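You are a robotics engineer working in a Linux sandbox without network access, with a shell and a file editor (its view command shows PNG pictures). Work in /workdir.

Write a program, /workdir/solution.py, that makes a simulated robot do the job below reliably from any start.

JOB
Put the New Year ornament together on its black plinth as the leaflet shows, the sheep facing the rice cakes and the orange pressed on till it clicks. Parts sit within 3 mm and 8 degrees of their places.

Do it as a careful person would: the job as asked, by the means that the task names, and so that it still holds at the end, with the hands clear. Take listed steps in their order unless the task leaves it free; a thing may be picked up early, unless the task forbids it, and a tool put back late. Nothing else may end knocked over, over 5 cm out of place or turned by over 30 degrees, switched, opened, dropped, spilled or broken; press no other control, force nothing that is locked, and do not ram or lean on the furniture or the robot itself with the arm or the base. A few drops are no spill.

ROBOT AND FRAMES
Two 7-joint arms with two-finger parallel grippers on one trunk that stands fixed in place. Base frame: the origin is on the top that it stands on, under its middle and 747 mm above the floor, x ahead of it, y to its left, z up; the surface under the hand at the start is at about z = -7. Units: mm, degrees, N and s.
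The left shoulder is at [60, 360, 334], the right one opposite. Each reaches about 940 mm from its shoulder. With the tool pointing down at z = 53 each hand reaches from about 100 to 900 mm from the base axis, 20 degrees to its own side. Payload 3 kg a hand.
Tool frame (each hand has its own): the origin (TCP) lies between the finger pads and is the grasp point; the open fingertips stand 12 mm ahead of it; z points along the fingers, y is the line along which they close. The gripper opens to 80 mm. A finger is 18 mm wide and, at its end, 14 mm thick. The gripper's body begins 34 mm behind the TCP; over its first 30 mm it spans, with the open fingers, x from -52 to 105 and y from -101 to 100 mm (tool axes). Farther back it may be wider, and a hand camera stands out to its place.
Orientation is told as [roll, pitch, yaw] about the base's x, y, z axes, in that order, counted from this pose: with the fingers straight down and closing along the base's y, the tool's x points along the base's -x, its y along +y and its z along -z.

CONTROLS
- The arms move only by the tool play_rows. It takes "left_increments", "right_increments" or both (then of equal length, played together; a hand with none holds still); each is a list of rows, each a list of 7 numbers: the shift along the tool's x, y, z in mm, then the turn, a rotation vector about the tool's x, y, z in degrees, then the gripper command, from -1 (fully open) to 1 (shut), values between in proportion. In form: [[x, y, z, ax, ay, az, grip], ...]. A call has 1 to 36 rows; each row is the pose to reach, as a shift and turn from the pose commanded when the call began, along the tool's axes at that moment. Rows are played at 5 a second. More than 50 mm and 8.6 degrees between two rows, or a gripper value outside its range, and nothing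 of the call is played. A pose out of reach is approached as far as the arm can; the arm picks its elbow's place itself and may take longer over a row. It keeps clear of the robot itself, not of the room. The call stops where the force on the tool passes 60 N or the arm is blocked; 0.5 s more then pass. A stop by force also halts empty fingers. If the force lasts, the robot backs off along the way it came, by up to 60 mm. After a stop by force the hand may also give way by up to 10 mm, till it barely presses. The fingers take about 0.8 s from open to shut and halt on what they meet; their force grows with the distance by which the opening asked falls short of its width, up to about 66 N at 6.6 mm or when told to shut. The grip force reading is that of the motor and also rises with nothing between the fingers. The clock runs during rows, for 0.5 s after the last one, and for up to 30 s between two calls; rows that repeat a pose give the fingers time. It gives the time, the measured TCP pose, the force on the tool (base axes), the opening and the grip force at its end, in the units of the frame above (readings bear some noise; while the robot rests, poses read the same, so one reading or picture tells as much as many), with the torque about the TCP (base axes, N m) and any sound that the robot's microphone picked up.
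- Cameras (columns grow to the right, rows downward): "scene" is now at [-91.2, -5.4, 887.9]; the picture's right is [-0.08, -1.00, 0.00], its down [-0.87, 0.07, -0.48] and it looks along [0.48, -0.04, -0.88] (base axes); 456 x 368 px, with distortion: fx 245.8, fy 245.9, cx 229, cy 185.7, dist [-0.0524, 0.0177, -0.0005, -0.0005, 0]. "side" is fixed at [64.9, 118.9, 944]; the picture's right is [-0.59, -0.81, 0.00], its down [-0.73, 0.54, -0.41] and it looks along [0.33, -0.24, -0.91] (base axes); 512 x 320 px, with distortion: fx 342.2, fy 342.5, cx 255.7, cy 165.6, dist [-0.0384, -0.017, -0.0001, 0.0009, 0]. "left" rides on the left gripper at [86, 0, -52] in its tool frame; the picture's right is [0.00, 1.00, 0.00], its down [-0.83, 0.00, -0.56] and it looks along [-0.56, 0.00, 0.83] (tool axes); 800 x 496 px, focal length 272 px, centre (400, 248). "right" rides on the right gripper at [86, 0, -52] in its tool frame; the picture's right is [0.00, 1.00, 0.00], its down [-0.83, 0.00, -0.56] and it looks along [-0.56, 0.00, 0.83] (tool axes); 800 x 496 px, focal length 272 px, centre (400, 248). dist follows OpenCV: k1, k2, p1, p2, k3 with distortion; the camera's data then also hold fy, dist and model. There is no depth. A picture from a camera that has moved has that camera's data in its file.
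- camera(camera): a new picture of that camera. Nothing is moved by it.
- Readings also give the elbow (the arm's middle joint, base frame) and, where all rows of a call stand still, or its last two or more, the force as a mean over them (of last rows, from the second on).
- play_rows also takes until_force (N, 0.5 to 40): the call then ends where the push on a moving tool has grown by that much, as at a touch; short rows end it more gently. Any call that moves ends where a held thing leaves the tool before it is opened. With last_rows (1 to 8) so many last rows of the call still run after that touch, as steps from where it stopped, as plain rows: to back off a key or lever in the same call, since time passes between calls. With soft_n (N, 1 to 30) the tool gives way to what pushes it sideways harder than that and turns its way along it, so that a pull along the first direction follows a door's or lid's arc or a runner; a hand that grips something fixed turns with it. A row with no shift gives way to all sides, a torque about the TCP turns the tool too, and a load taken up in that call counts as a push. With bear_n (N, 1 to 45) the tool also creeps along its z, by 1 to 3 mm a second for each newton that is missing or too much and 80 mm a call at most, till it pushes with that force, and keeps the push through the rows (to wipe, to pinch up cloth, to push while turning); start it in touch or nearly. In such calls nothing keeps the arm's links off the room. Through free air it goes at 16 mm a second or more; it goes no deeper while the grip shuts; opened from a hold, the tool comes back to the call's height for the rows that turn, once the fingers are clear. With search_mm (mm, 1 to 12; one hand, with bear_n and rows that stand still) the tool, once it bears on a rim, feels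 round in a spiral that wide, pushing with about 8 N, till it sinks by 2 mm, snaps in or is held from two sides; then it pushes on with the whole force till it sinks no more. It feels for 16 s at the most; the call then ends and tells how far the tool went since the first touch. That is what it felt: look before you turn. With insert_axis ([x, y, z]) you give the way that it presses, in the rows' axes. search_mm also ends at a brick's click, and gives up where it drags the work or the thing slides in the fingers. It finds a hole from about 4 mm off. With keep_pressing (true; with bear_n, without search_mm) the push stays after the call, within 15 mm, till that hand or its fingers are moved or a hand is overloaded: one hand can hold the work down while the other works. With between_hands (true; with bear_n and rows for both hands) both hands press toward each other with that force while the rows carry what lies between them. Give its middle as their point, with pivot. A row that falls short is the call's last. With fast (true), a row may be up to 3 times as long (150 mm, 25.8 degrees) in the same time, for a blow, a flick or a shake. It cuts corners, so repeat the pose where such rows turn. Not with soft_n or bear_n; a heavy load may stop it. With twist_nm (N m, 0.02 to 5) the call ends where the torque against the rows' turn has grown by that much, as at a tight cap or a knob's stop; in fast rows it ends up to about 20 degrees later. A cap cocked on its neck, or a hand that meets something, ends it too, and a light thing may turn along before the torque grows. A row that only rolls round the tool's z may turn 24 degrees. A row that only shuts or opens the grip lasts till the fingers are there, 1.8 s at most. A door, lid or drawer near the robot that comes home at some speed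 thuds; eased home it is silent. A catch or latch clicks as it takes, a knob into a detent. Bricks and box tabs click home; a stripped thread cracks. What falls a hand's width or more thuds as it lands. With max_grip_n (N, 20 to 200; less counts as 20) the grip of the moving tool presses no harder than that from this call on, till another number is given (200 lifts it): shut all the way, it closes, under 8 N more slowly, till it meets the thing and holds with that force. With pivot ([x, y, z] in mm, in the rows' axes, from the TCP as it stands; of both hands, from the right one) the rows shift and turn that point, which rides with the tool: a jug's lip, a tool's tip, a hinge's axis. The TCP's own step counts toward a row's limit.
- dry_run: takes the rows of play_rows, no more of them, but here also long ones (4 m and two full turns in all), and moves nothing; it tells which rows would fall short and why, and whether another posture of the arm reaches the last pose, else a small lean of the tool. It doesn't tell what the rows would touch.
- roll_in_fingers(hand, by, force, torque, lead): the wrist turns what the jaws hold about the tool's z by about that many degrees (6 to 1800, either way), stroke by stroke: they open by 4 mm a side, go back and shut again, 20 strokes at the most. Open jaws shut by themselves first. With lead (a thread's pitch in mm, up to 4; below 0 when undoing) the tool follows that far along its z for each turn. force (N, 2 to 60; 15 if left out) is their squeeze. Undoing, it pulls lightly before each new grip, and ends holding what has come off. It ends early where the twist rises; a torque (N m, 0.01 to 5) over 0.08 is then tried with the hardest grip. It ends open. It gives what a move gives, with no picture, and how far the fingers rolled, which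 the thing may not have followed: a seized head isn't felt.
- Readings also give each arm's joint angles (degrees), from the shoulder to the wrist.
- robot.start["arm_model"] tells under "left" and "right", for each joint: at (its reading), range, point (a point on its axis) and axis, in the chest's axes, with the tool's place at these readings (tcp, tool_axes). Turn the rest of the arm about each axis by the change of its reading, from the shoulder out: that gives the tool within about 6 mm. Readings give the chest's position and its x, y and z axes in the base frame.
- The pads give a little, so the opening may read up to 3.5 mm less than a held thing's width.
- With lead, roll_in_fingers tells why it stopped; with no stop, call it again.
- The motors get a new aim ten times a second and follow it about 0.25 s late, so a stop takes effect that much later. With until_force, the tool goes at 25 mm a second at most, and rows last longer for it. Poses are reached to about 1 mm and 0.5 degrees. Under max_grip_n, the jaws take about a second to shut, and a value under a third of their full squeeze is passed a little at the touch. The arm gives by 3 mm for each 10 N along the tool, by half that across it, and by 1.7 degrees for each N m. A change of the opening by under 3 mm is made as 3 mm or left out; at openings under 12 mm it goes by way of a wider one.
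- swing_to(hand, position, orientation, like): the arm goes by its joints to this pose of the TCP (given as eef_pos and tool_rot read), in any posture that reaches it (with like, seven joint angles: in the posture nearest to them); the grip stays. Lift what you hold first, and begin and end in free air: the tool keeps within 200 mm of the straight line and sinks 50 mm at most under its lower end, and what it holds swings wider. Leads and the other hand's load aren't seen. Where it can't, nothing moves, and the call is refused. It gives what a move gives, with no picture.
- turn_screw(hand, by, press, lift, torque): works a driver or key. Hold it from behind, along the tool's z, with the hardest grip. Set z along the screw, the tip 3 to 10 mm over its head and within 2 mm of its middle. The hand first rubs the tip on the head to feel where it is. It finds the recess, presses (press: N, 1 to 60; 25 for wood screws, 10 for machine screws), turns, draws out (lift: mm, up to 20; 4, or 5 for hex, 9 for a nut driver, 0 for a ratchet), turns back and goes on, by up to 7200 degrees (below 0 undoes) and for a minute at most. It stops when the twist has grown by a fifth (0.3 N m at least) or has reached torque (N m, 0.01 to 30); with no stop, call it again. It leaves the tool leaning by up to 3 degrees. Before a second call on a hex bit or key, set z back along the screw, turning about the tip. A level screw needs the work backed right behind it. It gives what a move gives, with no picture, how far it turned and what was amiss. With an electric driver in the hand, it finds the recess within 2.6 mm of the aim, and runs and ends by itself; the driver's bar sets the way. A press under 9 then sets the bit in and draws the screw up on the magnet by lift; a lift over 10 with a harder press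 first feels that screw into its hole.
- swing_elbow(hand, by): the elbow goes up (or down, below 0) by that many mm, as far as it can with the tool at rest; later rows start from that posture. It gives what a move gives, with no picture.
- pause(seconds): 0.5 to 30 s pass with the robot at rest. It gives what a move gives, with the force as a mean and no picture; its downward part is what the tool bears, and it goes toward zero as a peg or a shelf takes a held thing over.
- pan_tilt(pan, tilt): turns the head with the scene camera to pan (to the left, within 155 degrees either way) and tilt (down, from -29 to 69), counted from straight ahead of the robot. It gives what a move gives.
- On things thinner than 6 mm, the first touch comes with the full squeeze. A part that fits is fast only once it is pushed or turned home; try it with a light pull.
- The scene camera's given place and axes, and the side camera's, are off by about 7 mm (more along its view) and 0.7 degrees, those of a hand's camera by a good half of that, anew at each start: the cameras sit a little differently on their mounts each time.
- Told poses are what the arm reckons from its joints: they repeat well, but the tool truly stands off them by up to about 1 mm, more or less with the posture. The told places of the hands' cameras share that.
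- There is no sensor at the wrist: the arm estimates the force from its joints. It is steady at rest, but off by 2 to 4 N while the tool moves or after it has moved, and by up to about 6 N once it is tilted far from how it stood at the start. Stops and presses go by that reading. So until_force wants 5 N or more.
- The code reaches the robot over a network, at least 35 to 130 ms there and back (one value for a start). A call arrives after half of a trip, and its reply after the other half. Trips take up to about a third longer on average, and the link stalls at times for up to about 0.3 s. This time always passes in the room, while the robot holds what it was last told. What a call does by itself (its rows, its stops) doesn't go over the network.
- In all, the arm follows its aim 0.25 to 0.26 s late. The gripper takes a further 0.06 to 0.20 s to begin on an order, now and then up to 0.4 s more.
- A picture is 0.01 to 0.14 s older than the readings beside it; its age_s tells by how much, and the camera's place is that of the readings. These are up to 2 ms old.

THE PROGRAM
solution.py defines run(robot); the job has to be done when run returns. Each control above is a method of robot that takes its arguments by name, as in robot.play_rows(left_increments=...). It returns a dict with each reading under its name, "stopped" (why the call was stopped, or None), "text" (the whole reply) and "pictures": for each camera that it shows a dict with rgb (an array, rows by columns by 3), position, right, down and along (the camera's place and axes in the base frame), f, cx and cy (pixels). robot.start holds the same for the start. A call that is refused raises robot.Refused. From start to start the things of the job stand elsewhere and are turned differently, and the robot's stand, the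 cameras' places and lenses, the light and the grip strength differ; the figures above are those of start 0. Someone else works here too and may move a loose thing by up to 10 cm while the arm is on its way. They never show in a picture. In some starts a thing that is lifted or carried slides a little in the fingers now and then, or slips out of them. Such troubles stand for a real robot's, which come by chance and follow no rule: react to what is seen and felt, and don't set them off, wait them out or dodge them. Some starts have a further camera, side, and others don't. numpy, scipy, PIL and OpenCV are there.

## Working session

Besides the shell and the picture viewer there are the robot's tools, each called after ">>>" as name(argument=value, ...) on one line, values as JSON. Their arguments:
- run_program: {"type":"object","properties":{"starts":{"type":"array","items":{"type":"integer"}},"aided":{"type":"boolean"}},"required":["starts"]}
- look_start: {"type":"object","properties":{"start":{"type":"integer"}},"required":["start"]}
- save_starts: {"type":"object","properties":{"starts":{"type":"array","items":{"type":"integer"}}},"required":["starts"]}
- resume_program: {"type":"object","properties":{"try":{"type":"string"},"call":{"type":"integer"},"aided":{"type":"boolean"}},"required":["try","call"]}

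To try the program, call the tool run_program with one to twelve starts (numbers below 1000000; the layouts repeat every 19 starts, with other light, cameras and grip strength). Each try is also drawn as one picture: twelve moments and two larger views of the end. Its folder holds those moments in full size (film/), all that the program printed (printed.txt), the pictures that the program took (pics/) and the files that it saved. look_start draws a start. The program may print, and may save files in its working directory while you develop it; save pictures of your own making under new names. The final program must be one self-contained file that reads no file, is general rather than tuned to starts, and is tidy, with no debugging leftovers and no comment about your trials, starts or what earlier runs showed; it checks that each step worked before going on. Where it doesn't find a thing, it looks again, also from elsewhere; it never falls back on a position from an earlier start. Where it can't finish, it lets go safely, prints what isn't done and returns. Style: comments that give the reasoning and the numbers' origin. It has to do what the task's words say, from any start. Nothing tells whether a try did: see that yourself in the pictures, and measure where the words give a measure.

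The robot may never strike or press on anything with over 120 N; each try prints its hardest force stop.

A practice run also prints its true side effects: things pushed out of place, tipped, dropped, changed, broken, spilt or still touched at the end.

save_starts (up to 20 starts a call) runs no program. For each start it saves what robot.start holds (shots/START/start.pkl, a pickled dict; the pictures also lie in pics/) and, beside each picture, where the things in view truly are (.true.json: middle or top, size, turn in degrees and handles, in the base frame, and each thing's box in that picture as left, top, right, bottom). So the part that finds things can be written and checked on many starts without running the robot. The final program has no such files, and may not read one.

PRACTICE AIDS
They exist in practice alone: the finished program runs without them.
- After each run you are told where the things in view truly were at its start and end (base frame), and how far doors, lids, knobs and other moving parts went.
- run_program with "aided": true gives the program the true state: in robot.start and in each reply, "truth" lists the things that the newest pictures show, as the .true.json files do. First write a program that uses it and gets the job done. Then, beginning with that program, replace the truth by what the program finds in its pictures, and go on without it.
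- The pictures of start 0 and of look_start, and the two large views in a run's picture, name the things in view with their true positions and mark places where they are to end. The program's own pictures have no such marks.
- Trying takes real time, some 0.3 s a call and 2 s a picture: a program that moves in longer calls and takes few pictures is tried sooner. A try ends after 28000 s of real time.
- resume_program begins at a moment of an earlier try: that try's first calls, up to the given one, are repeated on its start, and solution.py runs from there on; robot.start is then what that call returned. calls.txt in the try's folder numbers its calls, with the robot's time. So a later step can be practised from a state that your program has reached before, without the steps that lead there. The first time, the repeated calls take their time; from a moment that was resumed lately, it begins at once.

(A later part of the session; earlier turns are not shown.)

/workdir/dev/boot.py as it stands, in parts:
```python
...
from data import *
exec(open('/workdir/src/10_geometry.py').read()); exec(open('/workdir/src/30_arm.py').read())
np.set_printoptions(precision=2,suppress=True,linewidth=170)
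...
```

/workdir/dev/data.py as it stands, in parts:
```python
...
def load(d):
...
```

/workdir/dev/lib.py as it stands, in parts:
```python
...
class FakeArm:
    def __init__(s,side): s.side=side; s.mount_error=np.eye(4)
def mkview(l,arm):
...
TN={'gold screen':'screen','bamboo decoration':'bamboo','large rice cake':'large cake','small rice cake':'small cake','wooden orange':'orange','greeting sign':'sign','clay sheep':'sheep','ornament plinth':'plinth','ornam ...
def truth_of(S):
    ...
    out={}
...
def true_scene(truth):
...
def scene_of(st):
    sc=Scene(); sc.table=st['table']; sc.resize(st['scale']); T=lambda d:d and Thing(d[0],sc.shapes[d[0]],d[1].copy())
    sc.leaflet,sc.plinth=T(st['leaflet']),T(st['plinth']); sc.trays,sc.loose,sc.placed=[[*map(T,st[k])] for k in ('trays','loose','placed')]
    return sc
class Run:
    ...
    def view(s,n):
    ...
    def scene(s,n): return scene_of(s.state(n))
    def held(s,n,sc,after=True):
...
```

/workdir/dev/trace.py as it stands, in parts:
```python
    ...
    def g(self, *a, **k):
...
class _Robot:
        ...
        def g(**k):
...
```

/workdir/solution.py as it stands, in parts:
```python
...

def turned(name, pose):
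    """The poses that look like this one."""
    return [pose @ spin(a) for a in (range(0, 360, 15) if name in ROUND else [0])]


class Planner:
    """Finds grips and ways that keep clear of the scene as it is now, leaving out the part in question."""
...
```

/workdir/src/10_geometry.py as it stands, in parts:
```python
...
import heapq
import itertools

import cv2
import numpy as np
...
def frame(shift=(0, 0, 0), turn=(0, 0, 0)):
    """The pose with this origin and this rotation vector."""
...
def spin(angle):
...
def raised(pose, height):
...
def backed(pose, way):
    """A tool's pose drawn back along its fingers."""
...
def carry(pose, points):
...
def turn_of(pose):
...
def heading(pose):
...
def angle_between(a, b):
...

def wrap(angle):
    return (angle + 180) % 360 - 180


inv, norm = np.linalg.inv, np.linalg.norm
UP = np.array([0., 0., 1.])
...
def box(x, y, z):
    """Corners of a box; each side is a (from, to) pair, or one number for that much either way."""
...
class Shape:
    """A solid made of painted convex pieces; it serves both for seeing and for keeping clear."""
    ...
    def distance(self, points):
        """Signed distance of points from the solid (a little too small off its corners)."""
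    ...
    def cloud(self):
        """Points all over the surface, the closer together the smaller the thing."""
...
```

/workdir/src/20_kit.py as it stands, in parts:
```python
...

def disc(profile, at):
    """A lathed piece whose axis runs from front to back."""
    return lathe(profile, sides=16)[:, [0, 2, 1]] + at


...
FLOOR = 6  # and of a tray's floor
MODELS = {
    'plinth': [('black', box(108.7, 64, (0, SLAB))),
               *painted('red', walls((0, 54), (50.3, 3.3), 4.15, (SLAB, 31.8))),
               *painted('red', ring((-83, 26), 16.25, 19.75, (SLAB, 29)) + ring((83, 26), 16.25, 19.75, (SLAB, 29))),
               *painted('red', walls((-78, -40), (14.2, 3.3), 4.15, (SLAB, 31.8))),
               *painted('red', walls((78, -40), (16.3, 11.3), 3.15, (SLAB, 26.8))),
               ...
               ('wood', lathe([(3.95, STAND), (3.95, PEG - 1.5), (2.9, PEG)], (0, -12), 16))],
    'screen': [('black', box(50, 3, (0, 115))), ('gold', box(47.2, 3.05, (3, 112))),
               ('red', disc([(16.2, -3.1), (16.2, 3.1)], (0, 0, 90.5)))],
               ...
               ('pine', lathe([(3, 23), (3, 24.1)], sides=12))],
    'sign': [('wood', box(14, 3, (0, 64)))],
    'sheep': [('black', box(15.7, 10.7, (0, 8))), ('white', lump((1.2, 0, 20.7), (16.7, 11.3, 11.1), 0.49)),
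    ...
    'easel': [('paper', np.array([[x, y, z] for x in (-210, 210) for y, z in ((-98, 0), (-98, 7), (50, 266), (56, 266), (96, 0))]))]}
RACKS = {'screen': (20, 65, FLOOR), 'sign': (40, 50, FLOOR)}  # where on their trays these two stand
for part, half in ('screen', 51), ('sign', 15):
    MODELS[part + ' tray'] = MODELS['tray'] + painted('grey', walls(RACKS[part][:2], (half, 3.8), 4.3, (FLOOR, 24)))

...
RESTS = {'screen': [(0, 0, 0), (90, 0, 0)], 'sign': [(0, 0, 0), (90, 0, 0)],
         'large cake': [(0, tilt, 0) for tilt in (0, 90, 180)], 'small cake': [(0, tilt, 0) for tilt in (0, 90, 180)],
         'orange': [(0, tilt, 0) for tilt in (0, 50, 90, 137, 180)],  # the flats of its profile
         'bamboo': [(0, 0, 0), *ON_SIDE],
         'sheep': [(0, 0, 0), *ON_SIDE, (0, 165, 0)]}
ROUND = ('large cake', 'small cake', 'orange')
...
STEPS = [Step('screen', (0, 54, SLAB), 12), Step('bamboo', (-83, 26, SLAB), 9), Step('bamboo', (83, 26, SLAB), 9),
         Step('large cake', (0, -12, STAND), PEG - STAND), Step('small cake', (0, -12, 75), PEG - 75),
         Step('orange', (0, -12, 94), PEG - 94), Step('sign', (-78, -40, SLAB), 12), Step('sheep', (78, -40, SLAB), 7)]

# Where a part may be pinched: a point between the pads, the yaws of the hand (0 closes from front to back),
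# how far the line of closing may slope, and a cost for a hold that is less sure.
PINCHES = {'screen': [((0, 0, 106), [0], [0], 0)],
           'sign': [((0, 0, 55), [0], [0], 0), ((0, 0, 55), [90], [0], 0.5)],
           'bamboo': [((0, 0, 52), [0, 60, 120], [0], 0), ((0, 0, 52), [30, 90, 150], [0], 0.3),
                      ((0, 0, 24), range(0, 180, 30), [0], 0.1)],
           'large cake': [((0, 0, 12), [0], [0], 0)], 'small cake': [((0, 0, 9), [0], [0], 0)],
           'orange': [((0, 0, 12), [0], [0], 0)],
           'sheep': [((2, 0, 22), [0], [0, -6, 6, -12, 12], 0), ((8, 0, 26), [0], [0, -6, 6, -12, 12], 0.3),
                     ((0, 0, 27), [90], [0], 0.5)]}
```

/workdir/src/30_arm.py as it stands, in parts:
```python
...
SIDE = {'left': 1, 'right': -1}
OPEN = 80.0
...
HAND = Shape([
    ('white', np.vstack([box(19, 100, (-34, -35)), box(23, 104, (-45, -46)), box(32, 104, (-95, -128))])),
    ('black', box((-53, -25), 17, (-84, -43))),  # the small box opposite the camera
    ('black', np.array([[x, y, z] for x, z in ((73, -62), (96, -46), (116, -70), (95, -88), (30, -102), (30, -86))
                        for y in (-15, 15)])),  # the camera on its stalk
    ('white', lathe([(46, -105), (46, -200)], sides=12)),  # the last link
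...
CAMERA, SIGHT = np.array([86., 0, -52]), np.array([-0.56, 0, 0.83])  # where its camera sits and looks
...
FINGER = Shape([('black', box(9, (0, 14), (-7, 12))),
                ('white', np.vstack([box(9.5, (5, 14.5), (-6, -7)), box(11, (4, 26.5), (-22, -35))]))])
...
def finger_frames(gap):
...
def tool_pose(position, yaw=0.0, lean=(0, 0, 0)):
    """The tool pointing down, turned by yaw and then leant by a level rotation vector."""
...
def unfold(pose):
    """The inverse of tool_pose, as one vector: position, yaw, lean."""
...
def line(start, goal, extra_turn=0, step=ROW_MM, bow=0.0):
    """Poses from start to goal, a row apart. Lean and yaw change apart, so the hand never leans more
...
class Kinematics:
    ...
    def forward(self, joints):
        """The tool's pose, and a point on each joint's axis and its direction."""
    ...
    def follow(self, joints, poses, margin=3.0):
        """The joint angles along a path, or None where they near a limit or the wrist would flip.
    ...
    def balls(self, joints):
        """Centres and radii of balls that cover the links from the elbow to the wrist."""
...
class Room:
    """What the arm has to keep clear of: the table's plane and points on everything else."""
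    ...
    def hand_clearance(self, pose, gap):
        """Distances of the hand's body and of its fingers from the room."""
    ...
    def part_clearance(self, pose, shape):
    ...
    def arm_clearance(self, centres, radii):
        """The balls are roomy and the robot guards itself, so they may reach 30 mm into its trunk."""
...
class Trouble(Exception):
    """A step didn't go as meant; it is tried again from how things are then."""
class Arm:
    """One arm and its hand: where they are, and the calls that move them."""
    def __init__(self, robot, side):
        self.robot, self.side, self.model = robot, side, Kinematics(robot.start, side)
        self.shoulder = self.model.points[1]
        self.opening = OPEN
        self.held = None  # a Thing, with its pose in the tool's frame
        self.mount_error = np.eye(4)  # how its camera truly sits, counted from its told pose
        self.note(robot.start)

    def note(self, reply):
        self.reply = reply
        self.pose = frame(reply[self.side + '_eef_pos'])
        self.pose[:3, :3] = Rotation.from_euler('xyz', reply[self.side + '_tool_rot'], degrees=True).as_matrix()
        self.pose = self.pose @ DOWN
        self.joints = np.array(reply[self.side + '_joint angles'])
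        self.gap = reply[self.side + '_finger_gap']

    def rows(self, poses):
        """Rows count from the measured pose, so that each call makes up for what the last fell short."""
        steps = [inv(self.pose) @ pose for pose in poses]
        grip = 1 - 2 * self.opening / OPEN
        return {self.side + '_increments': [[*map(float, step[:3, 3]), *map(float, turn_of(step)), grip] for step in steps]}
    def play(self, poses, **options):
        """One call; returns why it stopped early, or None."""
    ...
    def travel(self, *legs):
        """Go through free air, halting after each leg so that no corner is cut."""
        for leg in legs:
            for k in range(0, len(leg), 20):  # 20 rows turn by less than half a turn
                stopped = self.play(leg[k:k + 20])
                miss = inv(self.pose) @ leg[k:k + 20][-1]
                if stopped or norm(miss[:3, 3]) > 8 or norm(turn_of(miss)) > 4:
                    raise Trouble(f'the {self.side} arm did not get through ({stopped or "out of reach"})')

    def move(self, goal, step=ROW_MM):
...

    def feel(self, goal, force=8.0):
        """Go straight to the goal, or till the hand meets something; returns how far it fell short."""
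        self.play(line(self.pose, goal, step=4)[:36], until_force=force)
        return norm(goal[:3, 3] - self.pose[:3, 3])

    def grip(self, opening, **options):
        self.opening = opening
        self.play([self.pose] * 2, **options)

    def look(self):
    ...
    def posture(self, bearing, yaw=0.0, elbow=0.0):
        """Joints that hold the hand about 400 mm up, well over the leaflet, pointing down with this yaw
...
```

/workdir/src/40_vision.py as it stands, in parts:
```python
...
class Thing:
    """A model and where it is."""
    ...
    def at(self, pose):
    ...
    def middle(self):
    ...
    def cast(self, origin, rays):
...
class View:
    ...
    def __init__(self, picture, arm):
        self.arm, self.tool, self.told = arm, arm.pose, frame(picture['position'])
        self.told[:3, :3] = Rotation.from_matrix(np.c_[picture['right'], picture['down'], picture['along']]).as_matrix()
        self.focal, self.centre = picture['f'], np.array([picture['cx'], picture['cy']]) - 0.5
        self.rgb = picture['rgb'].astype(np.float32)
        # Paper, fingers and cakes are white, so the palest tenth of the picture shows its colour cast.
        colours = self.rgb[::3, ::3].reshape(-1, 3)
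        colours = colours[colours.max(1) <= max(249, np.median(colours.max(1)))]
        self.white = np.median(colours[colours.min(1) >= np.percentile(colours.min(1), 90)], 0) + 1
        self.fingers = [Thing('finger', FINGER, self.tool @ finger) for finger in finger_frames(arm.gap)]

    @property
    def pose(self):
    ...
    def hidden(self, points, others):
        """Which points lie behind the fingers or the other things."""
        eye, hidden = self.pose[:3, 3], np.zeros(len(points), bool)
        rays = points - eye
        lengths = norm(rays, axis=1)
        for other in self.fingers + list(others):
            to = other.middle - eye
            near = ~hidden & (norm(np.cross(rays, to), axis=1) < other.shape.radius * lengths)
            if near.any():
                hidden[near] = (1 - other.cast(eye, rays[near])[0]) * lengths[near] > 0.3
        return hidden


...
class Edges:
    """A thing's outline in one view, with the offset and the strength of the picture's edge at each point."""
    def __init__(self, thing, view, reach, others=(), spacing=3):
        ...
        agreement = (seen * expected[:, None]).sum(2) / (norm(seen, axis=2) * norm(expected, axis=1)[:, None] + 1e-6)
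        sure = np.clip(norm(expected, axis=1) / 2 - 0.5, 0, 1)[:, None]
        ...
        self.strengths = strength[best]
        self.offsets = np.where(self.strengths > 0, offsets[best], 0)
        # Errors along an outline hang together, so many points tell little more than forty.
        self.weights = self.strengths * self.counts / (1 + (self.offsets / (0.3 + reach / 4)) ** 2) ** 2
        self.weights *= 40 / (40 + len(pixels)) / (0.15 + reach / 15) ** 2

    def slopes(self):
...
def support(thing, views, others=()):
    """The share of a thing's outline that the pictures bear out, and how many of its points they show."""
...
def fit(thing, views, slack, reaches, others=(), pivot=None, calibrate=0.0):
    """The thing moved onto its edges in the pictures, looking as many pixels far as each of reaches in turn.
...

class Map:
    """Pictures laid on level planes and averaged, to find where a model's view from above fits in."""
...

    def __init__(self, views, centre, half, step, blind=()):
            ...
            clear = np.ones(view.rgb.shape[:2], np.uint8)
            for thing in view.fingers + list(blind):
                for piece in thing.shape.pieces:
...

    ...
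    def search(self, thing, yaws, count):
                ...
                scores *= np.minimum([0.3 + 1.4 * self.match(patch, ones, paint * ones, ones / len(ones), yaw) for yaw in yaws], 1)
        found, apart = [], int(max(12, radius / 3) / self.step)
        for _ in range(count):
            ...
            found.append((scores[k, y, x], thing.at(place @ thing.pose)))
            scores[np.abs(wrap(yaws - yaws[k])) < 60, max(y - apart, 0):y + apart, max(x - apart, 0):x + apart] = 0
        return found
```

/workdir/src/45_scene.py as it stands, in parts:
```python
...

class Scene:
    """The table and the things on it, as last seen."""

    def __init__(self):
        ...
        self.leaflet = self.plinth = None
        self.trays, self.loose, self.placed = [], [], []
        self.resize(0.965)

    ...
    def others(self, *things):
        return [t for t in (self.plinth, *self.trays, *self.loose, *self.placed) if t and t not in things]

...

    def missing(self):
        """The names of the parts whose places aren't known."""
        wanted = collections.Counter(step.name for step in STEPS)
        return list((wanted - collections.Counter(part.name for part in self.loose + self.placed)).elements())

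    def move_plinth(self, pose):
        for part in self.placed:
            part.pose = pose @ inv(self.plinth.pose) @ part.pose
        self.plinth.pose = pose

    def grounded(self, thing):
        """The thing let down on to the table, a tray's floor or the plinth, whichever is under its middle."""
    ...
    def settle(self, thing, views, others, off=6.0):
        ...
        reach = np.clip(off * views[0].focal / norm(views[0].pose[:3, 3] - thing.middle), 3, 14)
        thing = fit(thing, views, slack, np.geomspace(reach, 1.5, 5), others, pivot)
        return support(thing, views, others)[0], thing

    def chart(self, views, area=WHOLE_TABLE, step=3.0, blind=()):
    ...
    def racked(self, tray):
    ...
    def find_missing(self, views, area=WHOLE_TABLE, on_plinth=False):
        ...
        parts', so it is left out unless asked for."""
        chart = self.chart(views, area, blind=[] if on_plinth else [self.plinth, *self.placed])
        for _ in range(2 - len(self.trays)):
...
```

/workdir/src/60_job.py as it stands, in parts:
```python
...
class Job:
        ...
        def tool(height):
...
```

View /workdir/v/a.png

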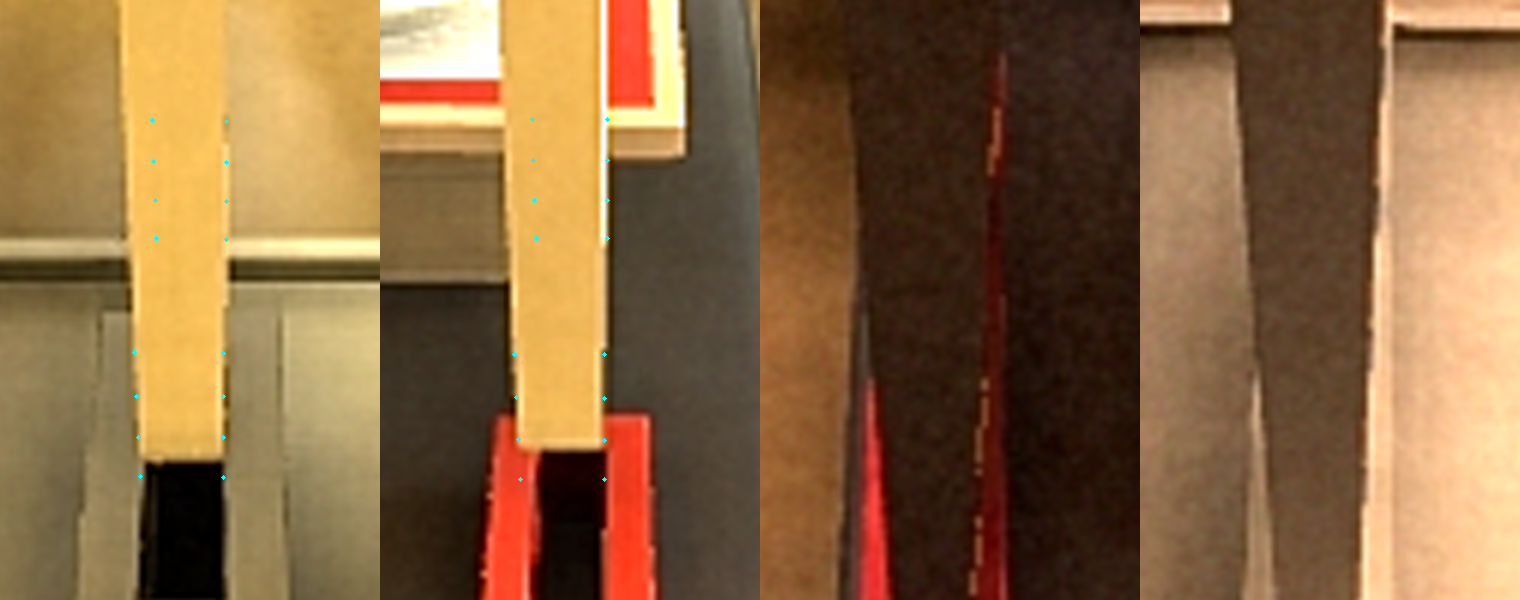

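```bash
cd /workdir && export OMP_NUM_THREADS=1 OPENBLAS_NUM_THREADS=1 && cat > /tmp/z.py <<'E'
exec(open('/workdir/dev/lib.py').read())
for S in (0,3,4,5,6,8,9,10):
    tr=truth_of(S); pl=[t for t in tr if t['name']=='ornament plinth'][0]; s=pl['size'][0]/220
    print(S,round(s,3),[(TN[t['name']][:6],(np.array(t['size'])/s).round(1).tolist(),round((t['foot_top_z'][0]-pl['foot_top_z'][0])/s,1)) for t in tr if TN.get(t['name']) in('sign','screen','sheep','orange')])
print(tr[0])
E
python3 /tmp/z.py
```

```text
0 0.941 [('screen', [99.9, 6.4, 114.8], 6.4), ('sign', [27.6, 6.4, 63.8], 6.4), ('sheep', [42.5, 22.3, 40.4], 0.0), ('orange', [29.8, 29.8, 24.4], 0.0)]
3 0.959 [('screen', [100.1, 6.3, 114.7], 5.2), ('sign', [28.2, 6.3, 63.6], 5.2), ('sheep', [41.7, 21.9, 39.6], 0.0), ('orange', [30.2, 30.2, 24.0], 0.0)]
4 0.945 [('screen', [99.4, 6.3, 115.3], 6.3), ('sign', [27.5, 6.3, 63.5], 6.3), ('sheep', [42.3, 22.2, 40.2], 6.3), ('orange', [29.6, 29.6, 24.3], 0.0)]
5 0.977 [('screen', [100.3, 6.1, 115.6], 6.1), ('sign', [27.6, 6.1, 64.5], 6.1), ('sheep', [42.0, 22.5, 39.9], 6.1), ('orange', [29.7, 29.7, 23.5], 0.0)]
6 0.941 [('screen', [99.9, 6.4, 114.8], 5.3), ('sign', [27.6, 6.4, 63.8], 5.3), ('sheep', [42.5, 22.3, 40.4], 5.3), ('orange', [29.8, 29.8, 24.4], 0.0)]
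8 0.941 [('screen', [99.9, 6.4, 114.8], 6.4), ('sign', [27.6, 6.4, 63.8], 6.4), ('sheep', [42.5, 22.3, 40.4], 6.4), ('orange', [29.8, 29.8, 24.4], 6.4)]
9 0.982 [('screen', [99.8, 6.1, 115.1], 6.1), ('sign', [27.5, 6.1, 64.2], 6.1), ('sheep', [41.8, 22.4, 39.7], 6.1), ('orange', [29.5, 29.5, 24.4], 6.1)]
10 1.0 [('screen', [100.0, 6.0, 115.0], 6.0), ('sign', [28.0, 6.0, 64.0], 6.0), ('sheep', [42.0, 22.0, 40.0], 6.0), ('orange', [30.0, 30.0, 24.0], 6.0)]
{'name': 'ornament plinth', 'centre': [225.0, -92.0, 43.0], 'size': [220.0, 130.0, 104.0], 'yaw': -77.0, 'tilt': 0, 'foot_top_z': [-9.0, 95.0]}
```

```bash
cd /workdir && export OMP_NUM_THREADS=1 OPENBLAS_NUM_THREADS=1 && grep -n "heard" runs/009_start0/trace.txt | cut -c200-700; grep -n "search_mm" runs/009_start0/trace.txt | cut -c200-700; cat > /tmp/z.py <<'E'
exec(open('/workdir/dev/lib.py').read())
R=Run('009_start0')
for name,ns,w,h in (('sign',(49,50,51),14,64),('screen',(19,20,21),50,115)):
  prior=R.recs[ns[0]]['held'][1]
  for c in (0.01,1,1.5,2,3):
    out=[]
    for n in ns:
        v=R.view(n); sc=R.scene(n+1)
        M=[(MODELS[name][0][0],np.vstack([box(w,3,(c,h)),box(w-c,3-min(c,2),(0,c))]))]+MODELS[name][1:]
        th=Thing(name,Shape(M,sc.scale),v.tool@prior)
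        f=fit(th,[v],(1,1,0.7,0.7,1,1.5),(6,4,3,2,1.5),sc.others(),v.tool)
        e=Edges(f,v,3,sc.others(),1); loc=carry(inv(f.pose),e.points); k=(loc[:,2]<c+.5)&(np.abs(loc[:,1])<2)
        out.append('%.2f %s b%.1f/%.2f'%(support(f,[v],sc.others())[0],unfold(inv(f.pose)@v.tool)[[0,1,2,5]].round(1),np.median(e.offsets[k]) if k.any() else 9,e.strengths[k].mean() if k.any() else 0))
    print(name,c,*out,sep=' | ')
  print(unfold(inv(prior)))
E
python3 /tmp/z.py
```

```text
ool changed by as much as was asked; the commanded pose now lies on the row's line, as far along as the tool got ["right joints allow a turn about the tool's z of: [170.0, -160.0]", 'heard: snap', "stopped in row 5 (right hand): the force on the tool changed by as much as was asked; the commanded pose now lies on the row's line, as far along as the tool got"]
F [0.6, 0.2, 0.3] gap 51.1 66.0 | stopped in row 2 (right hand): it sank and bears again, or is held from two sides; the commanded pose is now the measured one ["right joints allow a turn about the tool's z of: [220.0, -200.0]", 'the right tool went since the first touch: [2.5, -2.7, -14.4]', 'stopped in row 2 (right hand): it sank and bears again, or is held from two sides; the commanded pose is now the measured one']
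F [5.2, 2.2, 6.4] gap 39.4 65.8 | None ["left joints allow a turn about the tool's z of: [240.0, -160.0]", 'the left tool went since the first touch: [1.9, -2.1, -0.6]']
 [1.1, 0.9, 1.5] gap 5.6 66.0 | stopped in row 2 (left hand): it sank and bears again, or is held from two sides; the commanded pose is now the measured one ["left joints allow a turn about the tool's z of: [330.0, -60.0]", 'the left tool went since the first touch: [-2.6, 0.3, -11.1]', 'stopped in row 2 (left hand): it sank and bears again, or is held from two sides; the commanded pose is now the measured one']
sign | 0.01 | 0.69 [ -1.1   0.3  55.5 -14.6] b-2.7/0.98 | 0.80 [ -1.3   0.1  55.7 -14.6] b-2.6/0.93 | 0.80 [ -1.3  -0.   55.7 -14.7] b-2.4/0.99
sign | 1 | 0.72 [ -1.6   0.3  55.6 -14.4] b-0.1/0.98 | 0.83 [ -1.8   0.   55.8 -14.5] b-0.1/0.93 | 0.86 [ -1.6  -0.   55.8 -14.5] b-0.1/0.99
sign | 1.5 | 0.72 [ -1.2   0.3  55.5 -14.5] b-0.0/0.99 | 0.85 [ -1.4   0.1  55.7 -14.6] b-0.0/0.94 | 0.87 [ -1.3  -0.   55.7 -14.7] b0.0/0.99
sign | 2 | 0.72 [ -0.9   0.4  55.4 -14.7] b0.0/0.98 | 0.86 [ -1.    0.1  55.7 -14.7] b0.1/0.94 | 0.88 [ -0.9   0.   55.6 -14.8] b0.1/0.99
sign | 3 | 0.72 [ -0.1   0.4  55.3 -15. ] b0.1/0.98 | 0.85 [ -0.1   0.1  55.5 -15. ] b0.2/0.90 | 0.88 [  0.1   0.1  55.4 -14.9] b0.1/0.99
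[ -1.04   0.    55.72  -0.    -0.   -15.     0.  ]
screen | 0.01 | 0.50 [ 0.4 -0.2 99.4 -0.2] b1.8/0.03 | 0.54 [ 0.   0.3 99.9  0.1] b0.1/0.08 | 0.53 [ 0.1 -0.2 99.9  0.1] b2.6/0.59
screen | 1 | 0.50 [ 0.4 -0.2 99.4 -0.2] b0.0/0.01 | 0.54 [ 0.   0.3 99.9  0.1] b0.5/0.08 | 0.52 [ 0.1 -0.2 99.9  0.1] b3.1/0.45
screen | 1.5 | 0.50 [ 0.4 -0.2 99.4 -0.2] b0.0/0.01 | 0.54 [ 0.   0.3 99.9  0.1] b0.6/0.08 | 0.52 [ 0.1 -0.2 99.9  0.1] b-1.6/0.05
screen | 2 | 0.50 [ 0.4 -0.2 99.4 -0.2] b2.9/0.03 | 0.54 [ 0.   0.3 99.9  0.1] b1.0/0.07 | 0.52 [ 0.1 -0.2 99.9  0.1] b1.6/0.22
screen | 3 | 0.51 [ 0.4 -0.2 99.4 -0.2] b0.0/0.00 | 0.54 [ 0.   0.3 99.9  0.1] b1.5/0.07 | 0.52 [ 0.  -0.2 99.9  0.1] b2.1/0.22
[-0.   -0.   99.94  0.   -0.    0.    0.  ]
```

```bash
cd /workdir && cp -r src src_v1 && python3 - <<'E'
import re
def sub(f,a,b,n=1):
    s=open(f).read(); assert s.count(a)>=1,(f,a); s=s.replace(a,b) if n==0 else s.replace(a,b,n); open(f,'w').write(s)
f='src/10_geometry.py'
sub(f,"import itertools\n","import itertools\nimport re\n")
sub(f,'''def wrap(angle):''','''def apart(a, b):
    """How many mm and how many degrees lie between two poses."""
    return norm(a[:3, 3] - b[:3, 3]), norm(turn_of(inv(a) @ b))


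def wrap(angle):''')
s=open(f).read().rstrip('\n')+'\n'; open(f,'w').write(s)

f='src/20_kit.py'
sub(f,'''def disc(profile, at):''','''def board(half, height):
    """A board 6 mm thick, chamfered at its foot."""
    return np.vstack([box(half, 3, (1.8, height)), box(half - 1.8, 1.2, (0, 1.8))])


def disc(profile, at):''')
sub(f,"('black', box(50, 3, (0, 115)))","('black', board(50, 115))")
sub(f,"('wood', box(14, 3, (0, 64)))","('wood', board(14, 64))")
s=open(f).read()
s=s[:s.index("# Where a part may be pinched")]+'''# Where a part may be pinched: a point between the pads, the yaws of the hand (0 closes from front to back),
# and a cost for a hold that is less sure. The pads always meet a part squarely, or they would squeeze it out.
PINCHES = {'screen': [((0, 0, 100), (0, 180), 0)],
           'sign': [((0, 0, 53), (0, 180), 0), ((0, 0, 53), (90, 270), 0.5)],
           'bamboo': [((0, 0, 52), range(0, 360, 60), 0), ((0, 0, 52), range(30, 360, 60), 0.3),
                      ((0, 0, 24), range(0, 360, 15), 0.1)],
           'large cake': [((0, 0, 11), [0], 0)], 'small cake': [((0, 0, 9), [0], 0)], 'orange': [((0, 0, 12), [0], 0)],
           'sheep': [((2, 0, 23), (0, 180), 0), ((0, 0, 27), (90, 270), 0.5)]}
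'''
s=s.replace("RACKS = {'screen': (20, 65, FLOOR), 'sign': (40, 50, FLOOR)}  # where on their trays these two stand",
"RACKS = {'screen': (20, 65, FLOOR), 'sign': (40, 50, FLOOR)}  # where on their trays these two stand\nRACK_DEPTH = 18")
s=s.replace("(half, 3.8), 4.3, (FLOOR, 24))","(half, 3.8), 4.3, (FLOOR, FLOOR + RACK_DEPTH))")
open(f,'w').write(s)

f='src/30_arm.py'
sub(f,'''        self.held = None  # a Thing, with its pose in the tool's frame
''','''        self.held = None  # a Thing, with its pose in the tool's frame as last seen
        self.taken = None  # and that pose as the fingers took it, or as it lay after a slide
        self.clicked = False
''')
sub(f,'''        self.gap = reply[self.side + '_finger_gap']
''','''        self.gap = reply[self.side + '_finger_gap']
        self.clicked |= bool(re.search('heard:.*(snap|click)', reply.get('text') or ''))
        if self.held and (self.gap < 2 or 'left the tool' in (reply['stopped'] or '')):
            name, self.held = self.held.name, None
            raise Trouble(f'the {name} slipped out of the fingers')
''')
sub(f,'''                miss = inv(self.pose) @ leg[k:k + 20][-1]
                if stopped or norm(miss[:3, 3]) > 8 or norm(turn_of(miss)) > 4:
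''','''                way, turn = apart(self.pose, leg[k:k + 20][-1])
                if stopped or way > 8 or turn > 4:
''')
sub(f,'''    def feel(self, goal, force=8.0):
        """Go straight to the goal, or till the hand meets something; returns how far it fell short."""
        self.play(line(self.pose, goal, step=4)[:36], until_force=force)
        return norm(goal[:3, 3] - self.pose[:3, 3])
''','''    def place(self, goal):
        """A move ends up to 1 mm off, and the sockets have half that for play; so make up for it."""
        for _ in range(3):
            self.move(goal, 10)
            if apart(self.pose, goal)[0] < 0.3:
                break

    def feel(self, goal, force=8.0, step=2.0):
        """Go straight to the goal, or till the hand meets something; returns how far it fell short.
        A stop comes 0.25 s late, which at 2 mm a row adds some 8 N."""
        self.play(line(self.pose, goal, step=max(step, apart(self.pose, goal)[0] / 35))[:36], until_force=force)
        return apart(self.pose, goal)[0]

    def search(self, width):
        """Bear down and feel round for the opening."""
        self.play([self.pose] * 2, bear_n=10, search_mm=width, insert_axis=(-self.pose[2, :3]).tolist())
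''')
sub(f,'''    def grip(self, opening, **options):
        self.opening = opening
        self.play([self.pose] * 2, **options)
''','''    def grip(self, opening):
        self.opening = min(opening, OPEN)
        self.play([self.pose] * 2)
''')

f='src/40_vision.py'
sub(f,'''        self.fingers = [Thing('finger', FINGER, self.tool @ finger) for finger in finger_frames(arm.gap)]
''','''        self.fingers = [Thing('finger', FINGER, self.tool @ finger) for finger in finger_frames(arm.gap)]
        self.held = [arm.held.at(self.tool @ arm.held.pose)] if arm.held else []
''')
sub(f,'"""Which points lie behind the fingers or the other things."""','"""Which points lie behind the fingers, what they hold or the other things."""')
sub(f,"for other in self.fingers + list(others):","for other in self.fingers + self.held + list(others):")
sub(f,"for thing in view.fingers + list(blind):","for thing in view.fingers + view.held + list(blind):")
sub(f,'''        # Errors along an outline hang together, so many points tell little more than forty.
        self.weights = self.strengths * self.counts / (1 + (self.offsets / (0.3 + reach / 4)) ** 2) ** 2
        self.weights *= 40 / (40 + len(pixels)) / (0.15 + reach / 15) ** 2
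''','''        # The models are good to about 0.15 mm. Errors along an outline hang together, so many points
        # tell little more than twenty.
        noise = np.hypot(0.15 + reach / 15, 0.15 * view.focal / norm(self.points - view.pose[:3, 3], axis=1))
        self.weights = self.strengths * self.counts / (1 + (self.offsets / (0.3 + reach / 4)) ** 2) ** 2
        self.weights *= 20 / (20 + len(pixels)) / noise ** 2
''')
sub(f,'''class Map:''','''def best_fit(guesses, views, slack, reach, others=(), pivot=None):
    """The support of the guess that fits best, and that guess fitted."""
    fits = [fit(guess, views, slack, np.geomspace(reach, 1.5, 5), others, pivot) for guess in guesses]
    return max(((support(thing, views, others)[0], thing) for thing in fits), key=lambda found: found[0])


class Map:''')
sub(f,"found, apart = [], int(","found, spread = [], int(")
sub(f,"max(y - apart, 0):y + apart, max(x - apart, 0):x + apart]","max(y - spread, 0):y + spread, max(x - spread, 0):x + spread]")

f='src/45_scene.py'
sub(f,'''        self.trays, self.loose, self.placed = [], [], []
''','''        self.trays, self.loose = [], []
        self.placed = {}  # the part of each step that is done
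''')
sub(f,"*self.loose, *self.placed) if","*self.loose, *self.placed.values()) if")
sub(f,'''    def missing(self):''','''    def goals(self, step):
        """The poses in which a part may be let go at its seat, each with a cost."""
        seat = self.seat(step)
        goals = [(0, pose) for pose in turned(step.name, seat)]
        if step.name == 'sheep':
            # The bamboo behind it is in the way of an upright hand. Tipped forward on its front edge by up
            # to 14 degrees, the sheep's base still fits its shallow socket, and falls back into it.
            edge = frame((0, -10.7 * self.scale, 0))
            goals += [(1 + tip / 10, seat @ frame((0, 0.5, 0)) @ edge @ frame(turn=(tip, 0, 0)) @ inv(edge)) for tip in (8, 11, 14)]
        return goals

    def missing(self):''')
sub(f,"for part in self.loose + self.placed)).elements())","for part in self.others())).elements())")
sub(f,"        for part in self.placed:\n","        for part in self.placed.values():\n")
sub(f,'''        thing = fit(thing, views, slack, np.geomspace(reach, 1.5, 5), others, pivot)
        return support(thing, views, others)[0], thing
''','''        return best_fit([thing], views, slack, reach, others, pivot)
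''')
sub(f,"[self.plinth, *self.placed])","[self.plinth, *self.placed.values()])")
sub(f,'''class Scene:''','''def turned(name, pose):
    """The poses that look like this one."""
    return [pose @ spin(a) for a in (range(0, 360, 15) if name in ROUND else [0])]


class Scene:''')
f='dev/lib.py'
sub(f,"def __init__(s,side): s.side=side; s.mount_error=np.eye(4)","def __init__(s,side): s.side=side; s.mount_error=np.eye(4); s.held=None")
sub(f,"sc.trays,sc.loose,sc.placed=[[*map(T,st[k])] for k in ('trays','loose','placed')]","sc.trays,sc.loose,pl=[[*map(T,st[k])] for k in ('trays','loose','placed')]; sc.placed=dict(zip(st.get('steps') and [STEPS[k] for k in st['steps']] or STEPS,pl))")
E
cat > src/50_plan.py <<'E'


# ---------------------------------------------------------------- planning

HOVER = 70.0  # the hand looks at a part from this far back, and leaves it by as much
SPARE, RELEASE = 14.0, 10.0  # the jaws are this much wider than a part as they come, and as they go
MOST_LEAN = 65.0

Grip = collections.namedtuple('Grip', 'pose width cost')  # pose: the tool in the part's frame
Pick = collections.namedtuple('Pick', 'arm joints grip')


@functools.lru_cache(None)
def grips(name, shape, scale):
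    """The ways to hold a part: both pads meet it well, and the hand's body stays off it."""
    found = []
    for point, yaws, cost in PINCHES[name]:
        for yaw, lean, back in itertools.product(yaws, range(-135, 136, 15), (0, 3, 5.5, 8)):
            pose = backed(tool_pose(np.multiply(point, scale), yaw) @ frame(turn=(0, lean, 0)), back)
            x, y, z = carry(inv(pose), shape.cloud).T
            passed, padded = y[(np.abs(x) < 10) & (z < 13)], y[(np.abs(x) < 8) & (-6 < z) & (z < 11)]
            if len(padded) and np.ptp(passed) - np.ptp(padded) < 0.8:
                pose = pose @ frame((0, (padded.max() + padded.min()) / 2, 0))
                if HAND.distance(carry(inv(pose), shape.cloud[z < -25])).min(initial=99) > 3:
                    found.append(Grip(pose, np.ptp(padded), cost + 0.08 * back))
    return found


def lean_cost(tool):
    lean = np.degrees(np.arccos(max(-1, min(1, -tool[2, 2]))))
    return (lean / 40) ** 2 if lean < MOST_LEAN else np.inf


def stretch_cost(arm, tool):
    """An arm works best with its wrist some 480 mm from its shoulder, and hardly folds to under 290."""
    way = norm(tool[:3, 3] - 210 * tool[:3, 2] - arm.shoulder)
    return ((way - 480) / 350) ** 2 + max(0, 310 - way) / 15


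class Planner:
    """Finds grips and ways that keep clear of the scene as it is now, leaving out the part in question."""

    def __init__(self, scene, part=None):
        self.scene, self.things = scene, scene.others(part)
        easel = [Thing('easel', scene.shapes['easel'], scene.leaflet.pose)] if scene.leaflet else []
        # The screen has play in its slot, and may lean either way.
        leaning = [t.at(t.pose @ frame(turn=(lean, 0, 0))) for t in self.things if t.name == 'screen' for lean in (-3, 3)]
        self.room = Room(scene.table, [carry(t.pose, t.shape.cloud) for t in self.things + easel + leaning])
        self.top = max((carry(t.pose, t.shape.corners)[:, 2].max() - scene.table for t in self.things), default=0)

    def stance_cost(self, tool, gap, target, rise=0.0):
        """How bad it is to stand there, having come along the fingers or down by rise, and to see the target."""
        body, fingers = self.room.hand_clearance(tool, gap)
        if fingers < 1.2:
            return np.inf
        fingers = np.inf  # a floor close under the fingertips does no harm, so they are rated farther back
        for pose in [backed(tool, way) for way in (4, 15, 35, HOVER)] + [raised(tool, rise * k) for k in (0.3, 0.6, 1)]:
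            body, fingers = np.minimum((body, fingers), self.room.hand_clearance(pose, gap))
            if body < 2 or fingers < 1.2:
                return np.inf
        eye = carry(raised(tool, 15), CAMERA)
        hidden = any(thing.cast(eye, (target - eye)[None])[0][0] < 0.8 for thing in self.things)
        return (max(0, 15 - body) / 9) ** 2 + (max(0, 6 - fingers) / 4) ** 2 + hidden

    def clear(self, poses, gap, held, margin):
        for pose in poses:
            if min(self.room.hand_clearance(pose, gap)) < margin:
                return False
            if held and self.room.part_clearance(pose @ held.pose, held.shape) < min(margin, 15):
                return False
        return True

    def reach(self, arm, joints, poses):
        """The joints at the end of a path, if the arm can follow it with its links clear."""
        track = arm.model.follow(joints, poses)
        if track is not None and all(self.room.arm_clearance(*arm.model.balls(q)) > 5 for q in track[::-2]):
            return track[-1] if track else joints

    def route(self, arm, joints, start, goal, gap, held=None, lowest=0):
        """Up, across and down again: the three legs and the joints at their end, or None. Things may have been
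        moved, so it crosses over the tallest of them. It may bow forward, as the arm can't fold tightly
        enough to pass close by its shoulder."""
        hang = max(12, goal[2, 3] - carry(goal @ held.pose, held.shape.corners)[:, 2].min()) if held else 12
        level = max(min(start[2, 3], goal[2, 3]), self.scene.table + max(lowest, self.top + hang + 12))
        for extra, bow in itertools.product((0, 360, -360), (0, 70, 140)):
            if abs(wrap(unfold(goal)[3] - unfold(start)[3]) + extra) > 320 or bow > norm(goal[:2, 3] - start[:2, 3]) / 2:
                continue
            for height in np.arange(level, max(level, 400) + 1, 35):
                a, b = (raised(pose, max(0, height - pose[2, 3])) for pose in (start, goal))
                across = line(a, b, extra, 20, bow)
                if self.clear(across[2:-2], gap, held, 22) and self.clear(across[:2] + across[-2:] + line(b, goal, step=20), gap, held, 2):
                    legs = [line(start, a), line(a, b, extra, bow=bow), line(b, goal)]
                    legs = [[] if np.allclose(leg[-1], begin) else leg for leg, begin in zip(legs, (start, a, b))]
                    end = self.reach(arm, joints, sum(legs, []))
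                    if end is not None:
                        return legs, end
                    break

    def postures(self, arm, tool):
        """Postures high over the table from which the arm may come down to that pose."""
        x, y, _ = backed(tool, 150)[:3, 3] - arm.shoulder
        bearing = np.clip(np.degrees(np.arctan2(y, x)), -75, 75)
        for elbow, turns in itertools.product((0, 30, -30), (0, 360, -360)):
            joints = arm.posture(bearing, unfold(tool)[3] + turns, elbow)
            if arm.model.limits[0, 6] + 10 < joints[6] < arm.model.limits[1, 6] - 10:
                yield joints

    def placings(self, grip, goals, depth):
        """The goals to which a part can be taken in that grip, with their costs, best first."""
        options = []
        for cost, goal in goals:
            tool = goal @ grip.pose
            cost += lean_cost(tool)
            if cost < np.inf:
                cost += self.stance_cost(tool, grip.width + RELEASE, goal[:3, 3] + depth * UP, depth + 25)
            if cost < np.inf:
                options.append((cost, goal))
        return sorted(options, key=lambda option: option[0])

    def carry_to(self, arm, joints, start, part, grip, options, depth):
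        """The best of those goals that the arm can get the part to from start, and the way to over it."""
        def effort(option):
            tool = option[1] @ grip.pose
            return option[0] + stretch_cost(arm, tool) + abs(wrap(unfold(tool)[3] - unfold(start)[3])) / 400

        for _, goal in sorted(options, key=effort)[:8]:
            tool = goal @ grip.pose
            over = raised(tool, depth + 25)
            way = self.route(arm, joints, start, over, grip.width, part.at(inv(grip.pose)))
            if way and self.reach(arm, way[1], line(over, tool) + line(tool, backed(tool, HOVER))) is not None:
                return goal, way[0]

    def pick(self, arms, part, goals, depth, shunned=()):
        """The best arm, posture and grip to take the part to one of the goals, or None.
        Candidates are rated by their leans at first, and fully only when they come to the top."""
        ways = grips(part.name, part.shape, self.scene.scale)
        placings = functools.lru_cache(None)(lambda k: self.placings(ways[k], goals, depth))
        queue, count, poses = [], itertools.count(), turned(part.name, part.pose)
        for k, grip in enumerate(ways):
            least, there = min(((cost + lean_cost(goal @ grip.pose), goal @ grip.pose) for cost, goal in goals), key=lambda g: g[0])
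            for tool, arm in itertools.product([pose @ grip.pose for pose in poses], arms):
                cost = grip.cost + least + lean_cost(tool)
                if cost < np.inf:
                    queue.append((cost + stretch_cost(arm, tool) + stretch_cost(arm, there), next(count), least, 0, k, arm, tool))
        heapq.heapify(queue)
        failed = list(shunned) * 2
        while queue and len(failed) < 2 * len(shunned) + 50:
            cost, _, assumed, counted, k, arm, tool = heapq.heappop(queue)
            # What is like a failed try comes later.
            cost += sum(other is arm and np.trace(pose[:3, :3].T @ tool[:3, :3]) > 2.5 for other, pose in failed[counted:])
            if assumed is not None:
                cost += self.stance_cost(tool, min(ways[k].width + SPARE, OPEN), part.middle, 30)
                cost += placings(k)[0][0] - assumed if cost < np.inf and placings(k) else np.inf
            if cost == np.inf:
                continue
            if queue and cost > queue[0][0]:
                heapq.heappush(queue, (cost, next(count), None, len(failed), k, arm, tool))
                continue
            failed.append((arm, tool))
            hover, lifted = backed(tool, HOVER), self.lifted(tool, part)
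            for joints in self.postures(arm, tool):
                way = self.route(arm, joints, arm.model.forward(joints)[0], hover, ways[k].width + SPARE)
                end = self.reach(arm, way[1], line(hover, tool) + line(tool, lifted)) if way else None
                if end is not None and self.carry_to(arm, end, lifted, part, ways[k], placings(k), depth):
                    return Pick(arm, joints, ways[k]._replace(pose=inv(part.pose) @ tool))

    def lifted(self, tool, part):
        """Where the hand goes with a part that it has just gripped: out of any rack or socket, or off the peg."""
        plinth = self.scene.plinth
        on_peg = norm(carry(inv(plinth.pose), part.middle)[:2] - np.multiply((0, -12), self.scene.scale)) < 10
        return raised(tool, 65 if on_peg else 30)

    def stations(self, part, turns):
        """Goals for setting a part down for a while, in any of these attitudes. The trays' floors are the
        only places known to be bare, and the most open spots on them are taken."""
        scene, goals = self.scene, []
        standing = cKDTree(self.room.points[self.room.points[:, 2] > scene.table + 14, :2])
        for tray in scene.trays:
            spots = carry(tray.pose, list(itertools.product((-36, -18, 0, 18, 36), (-45, -22, 0, 22, 45), [0])))[:, :2]
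            room = np.minimum(standing.query(spots)[0], 130)
            for _ in range(2):
                spot, cost = spots[room.argmax()], (130 - room.max()) / 100
                room[norm(spots - spot, axis=1) < 50] = 0
                for turn in turns:
                    pose = scene.grounded(part.at(frame((*(spot - part.at(turn).middle[:2]), 0)) @ turn)).pose
                    if self.room.part_clearance(raised(pose, 4), part.shape) > 3:
                        goals.append((cost, pose))
        return goals

    def waypoints(self, part, seat):
        """Lists of goals that bring a part nearer to how it is to stand at its seat, the most helpful first."""
        scene, yaws = self.scene, [spin(a) for a in range(0, 360, 30)]
        now = part.pose.copy()
        now[:3, 3] = 0
        if part.name in RACKS:  # these can't stand by themselves
            yield [(0, scene.racked(tray).pose) for tray in scene.trays if tray.name == part.name + ' tray']
        else:
            yield self.stations(part, yaws if part.name in ROUND else [spin(heading(seat))])
            for rest in (frame(turn=turn) for turn in RESTS[part.name]):
                if rest[2, 2] > now[2, 2] + 0.2:
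                    yield self.stations(part, [yaw @ rest for yaw in yaws])
        if now[2, 2] < 0.9:
            yield self.stations(part, [yaw @ now for yaw in yaws[3:10:3]])

    def detour(self, arms, part, seat, shunned):
        """For a part that no grip takes straight to its seat: what to move first, with its pick and its goals.
        That is the part itself or, if it is boxed in, a neighbour."""
        depth = RACK_DEPTH * self.scene.scale
        for goals in self.waypoints(part, seat):
            goals = [(cost, goal) for cost, goal in goals if norm(part.at(goal).middle - part.middle) > 30]
            pick = goals and self.pick(arms, part, goals, depth, shunned)
            if pick:
                return part, pick, goals
        for other in sorted(self.scene.loose, key=lambda other: norm(other.middle - part.middle))[1:4]:
            planner = Planner(self.scene, other)
            goals = [(cost, goal) for cost, goal in next(planner.waypoints(other, other.pose))
                     if norm(other.at(goal).middle - part.middle) > norm(other.middle - part.middle) + 30]
            pick = goals and planner.pick(arms, other, goals, depth)
            if pick:
                return other, pick, goals
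E
cat > /tmp/p.py <<'E'
exec(open('/workdir/dev/lib.py').read())
for S in map(int,sys.argv[1:]):
    tr=truth_of(S)
    if not tr: continue
    st=pickle.load(open(f'shots/{S}/start.pkl','rb')); arms=[Arm(NS(start=st),s) for s in SIDE]
    sc=true_scene(tr); out=[]; t0=time.time()
    for step in STEPS:
        goal=sc.seat(step)
        for attempt in range(4):
            c=[t for t in sc.loose if t.name==step.name]
            if not c: out.append(step.name+'?'); break
            part=c[0]; P=Planner(sc,part); pk=P.pick(arms,part,sc.goals(step),step.depth*sc.scale)
            if pk:
                u=unfold(pk.grip.pose); g=P.placings(pk.grip,sc.goals(step),step.depth*sc.scale)
                l=lambda T:round(angle_between(T[:3,2],-UP))
                out.append(f'{step.name[:3]} {pk.arm.side[0]}'+(f' {l(part.pose@pk.grip.pose)}/{l(g[0][1]@pk.grip.pose)}' if norm(u[4:])>1 or step.name=='sheep' else '')+(f' z{u[2]:.0f} tip{angle_between(g[0][1][:3,2],UP):.0f} c{g[0][0]:.1f}' if step.name=='sheep' else ''))
                sc.loose.remove(part); break
            d=P.detour(arms,part,goal,())
            if not d: out.append(step.name.upper()+' NONE'); sc.loose.remove(part); break
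            o,pk,goals=d; g=Planner(sc,o).placings(pk.grip,goals,17); o.pose=g[0][1]; out.append(f'[{o.name[:3]}->{o.middle.round()} {o.pose[2,2]:.1f}]')
        sc.placed[step]=Thing(step.name,sc.shapes[step.name],goal)
    print(S,'; '.join(out),round(time.time()-t0),flush=True)
E
export OMP_NUM_THREADS=1 OPENBLAS_NUM_THREADS=1; (timeout 560 python3 /tmp/p.py 0 1 2 3 4 5 6 8 > /tmp/o1 2>&1 &) ; timeout 560 python3 /tmp/p.py 9 10 12 13 15 16 18 > /tmp/o2 2>&1; sleep 5; cat /tmp/o1 /tmp/o2
```

```text
0 scr r; bam l; bam r 15/15; lar r 15/15; sma l; ora r; sig l 15/15; she r 15/20 z29 tip14 c2.9 37
1 scr l; bam l 30/30; [bam->[283. 344.  20.] 0.0]; [bam->[ 344. -212.   20.] 0.0]; [bam->[283. 344.  44.] 1.0]; bam r 15/15; lar r; sma r; [she->[ 319. -197.   24.] 1.0]; ORANGE NONE; sig r 15/15; she r 15/20 z30 tip14 c3.1 63
2 scr r; bam r 15/15; [bam->[ 306. -400.   15.] 0.0]; [bam->[374. 193.  15.] 0.0]; [bam->[ 306. -400.   15.] 0.0]; [bam->[ 332. -320.   38.] 1.0]; lar l 15/15; sma l; ora l; sig l 15/15; she l 0/11 z30 tip11 c3.9 53
3 scr r; bam r 15/15; bam l 15/15; lar r 15/15; sma l; ora l; sig r 15/15; she l 15/19 z30 tip11 c3.6 29
4 scr r 15/15; bam r 15/15; bam l; lar r 15/15; sma l; ora l; sig l 15/15; she r 45/45 z27 tip0 c2.2 30
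5 scr r; bam r 15/15; bam r 15/15; lar r 15/15; sma l; ora r; sig r 15/15; she r 15/20 z30 tip14 c3.1 37
6 scr r; bam r 15/15; bam l 15/15; lar r 15/15; sma r; ora r; sig l 15/15; she l 15/20 z29 tip14 c2.9 36
9 scr l; bam r 15/15; [bam->[ 284. -320.   41.] 1.0]; bam r 30/30; lar r 15/15; sma l; ora l; sig l 15/15; she l 15/20 z30 tip14 c3.1 44
10 scr r; bam r 15/15; bam r 30/30; lar l 15/15; sma l; ora l 30/30; sig r 15/15; she l 0/14 z28 tip14 c3.8 69
12 scr l; bam r 30/30; bam l 15/15; lar r 15/15; sma l; ora r; sig r 15/15; she l 0/14 z25 tip14 c4.2 30
13 scr r; bam r 15/15; bam l 15/15; lar r; sma l; ora l; sig l 15/15; [she->[291. 188.  19.] 1.0]; she r 0/14 z28 tip14 c3.9 43
15 scr r; bam l 15/15; bam r 15/15; lar r; sma l; ora r; sig r 15/15; she l 15/20 z31 tip14 c3.1 37
16 scr l 15/15; bam l 30/30; bam l 15/15; lar l 15/15; sma l; ora l; sig l 15/15; she l 15/20 z27 tip14 c3.2 45
18 scr r 15/15; bam r 15/15; bam r 15/15; lar l 15/15; sma l; ora r; sig r 15/15; she r 15/20 z30 tip14 c3.0 42
```

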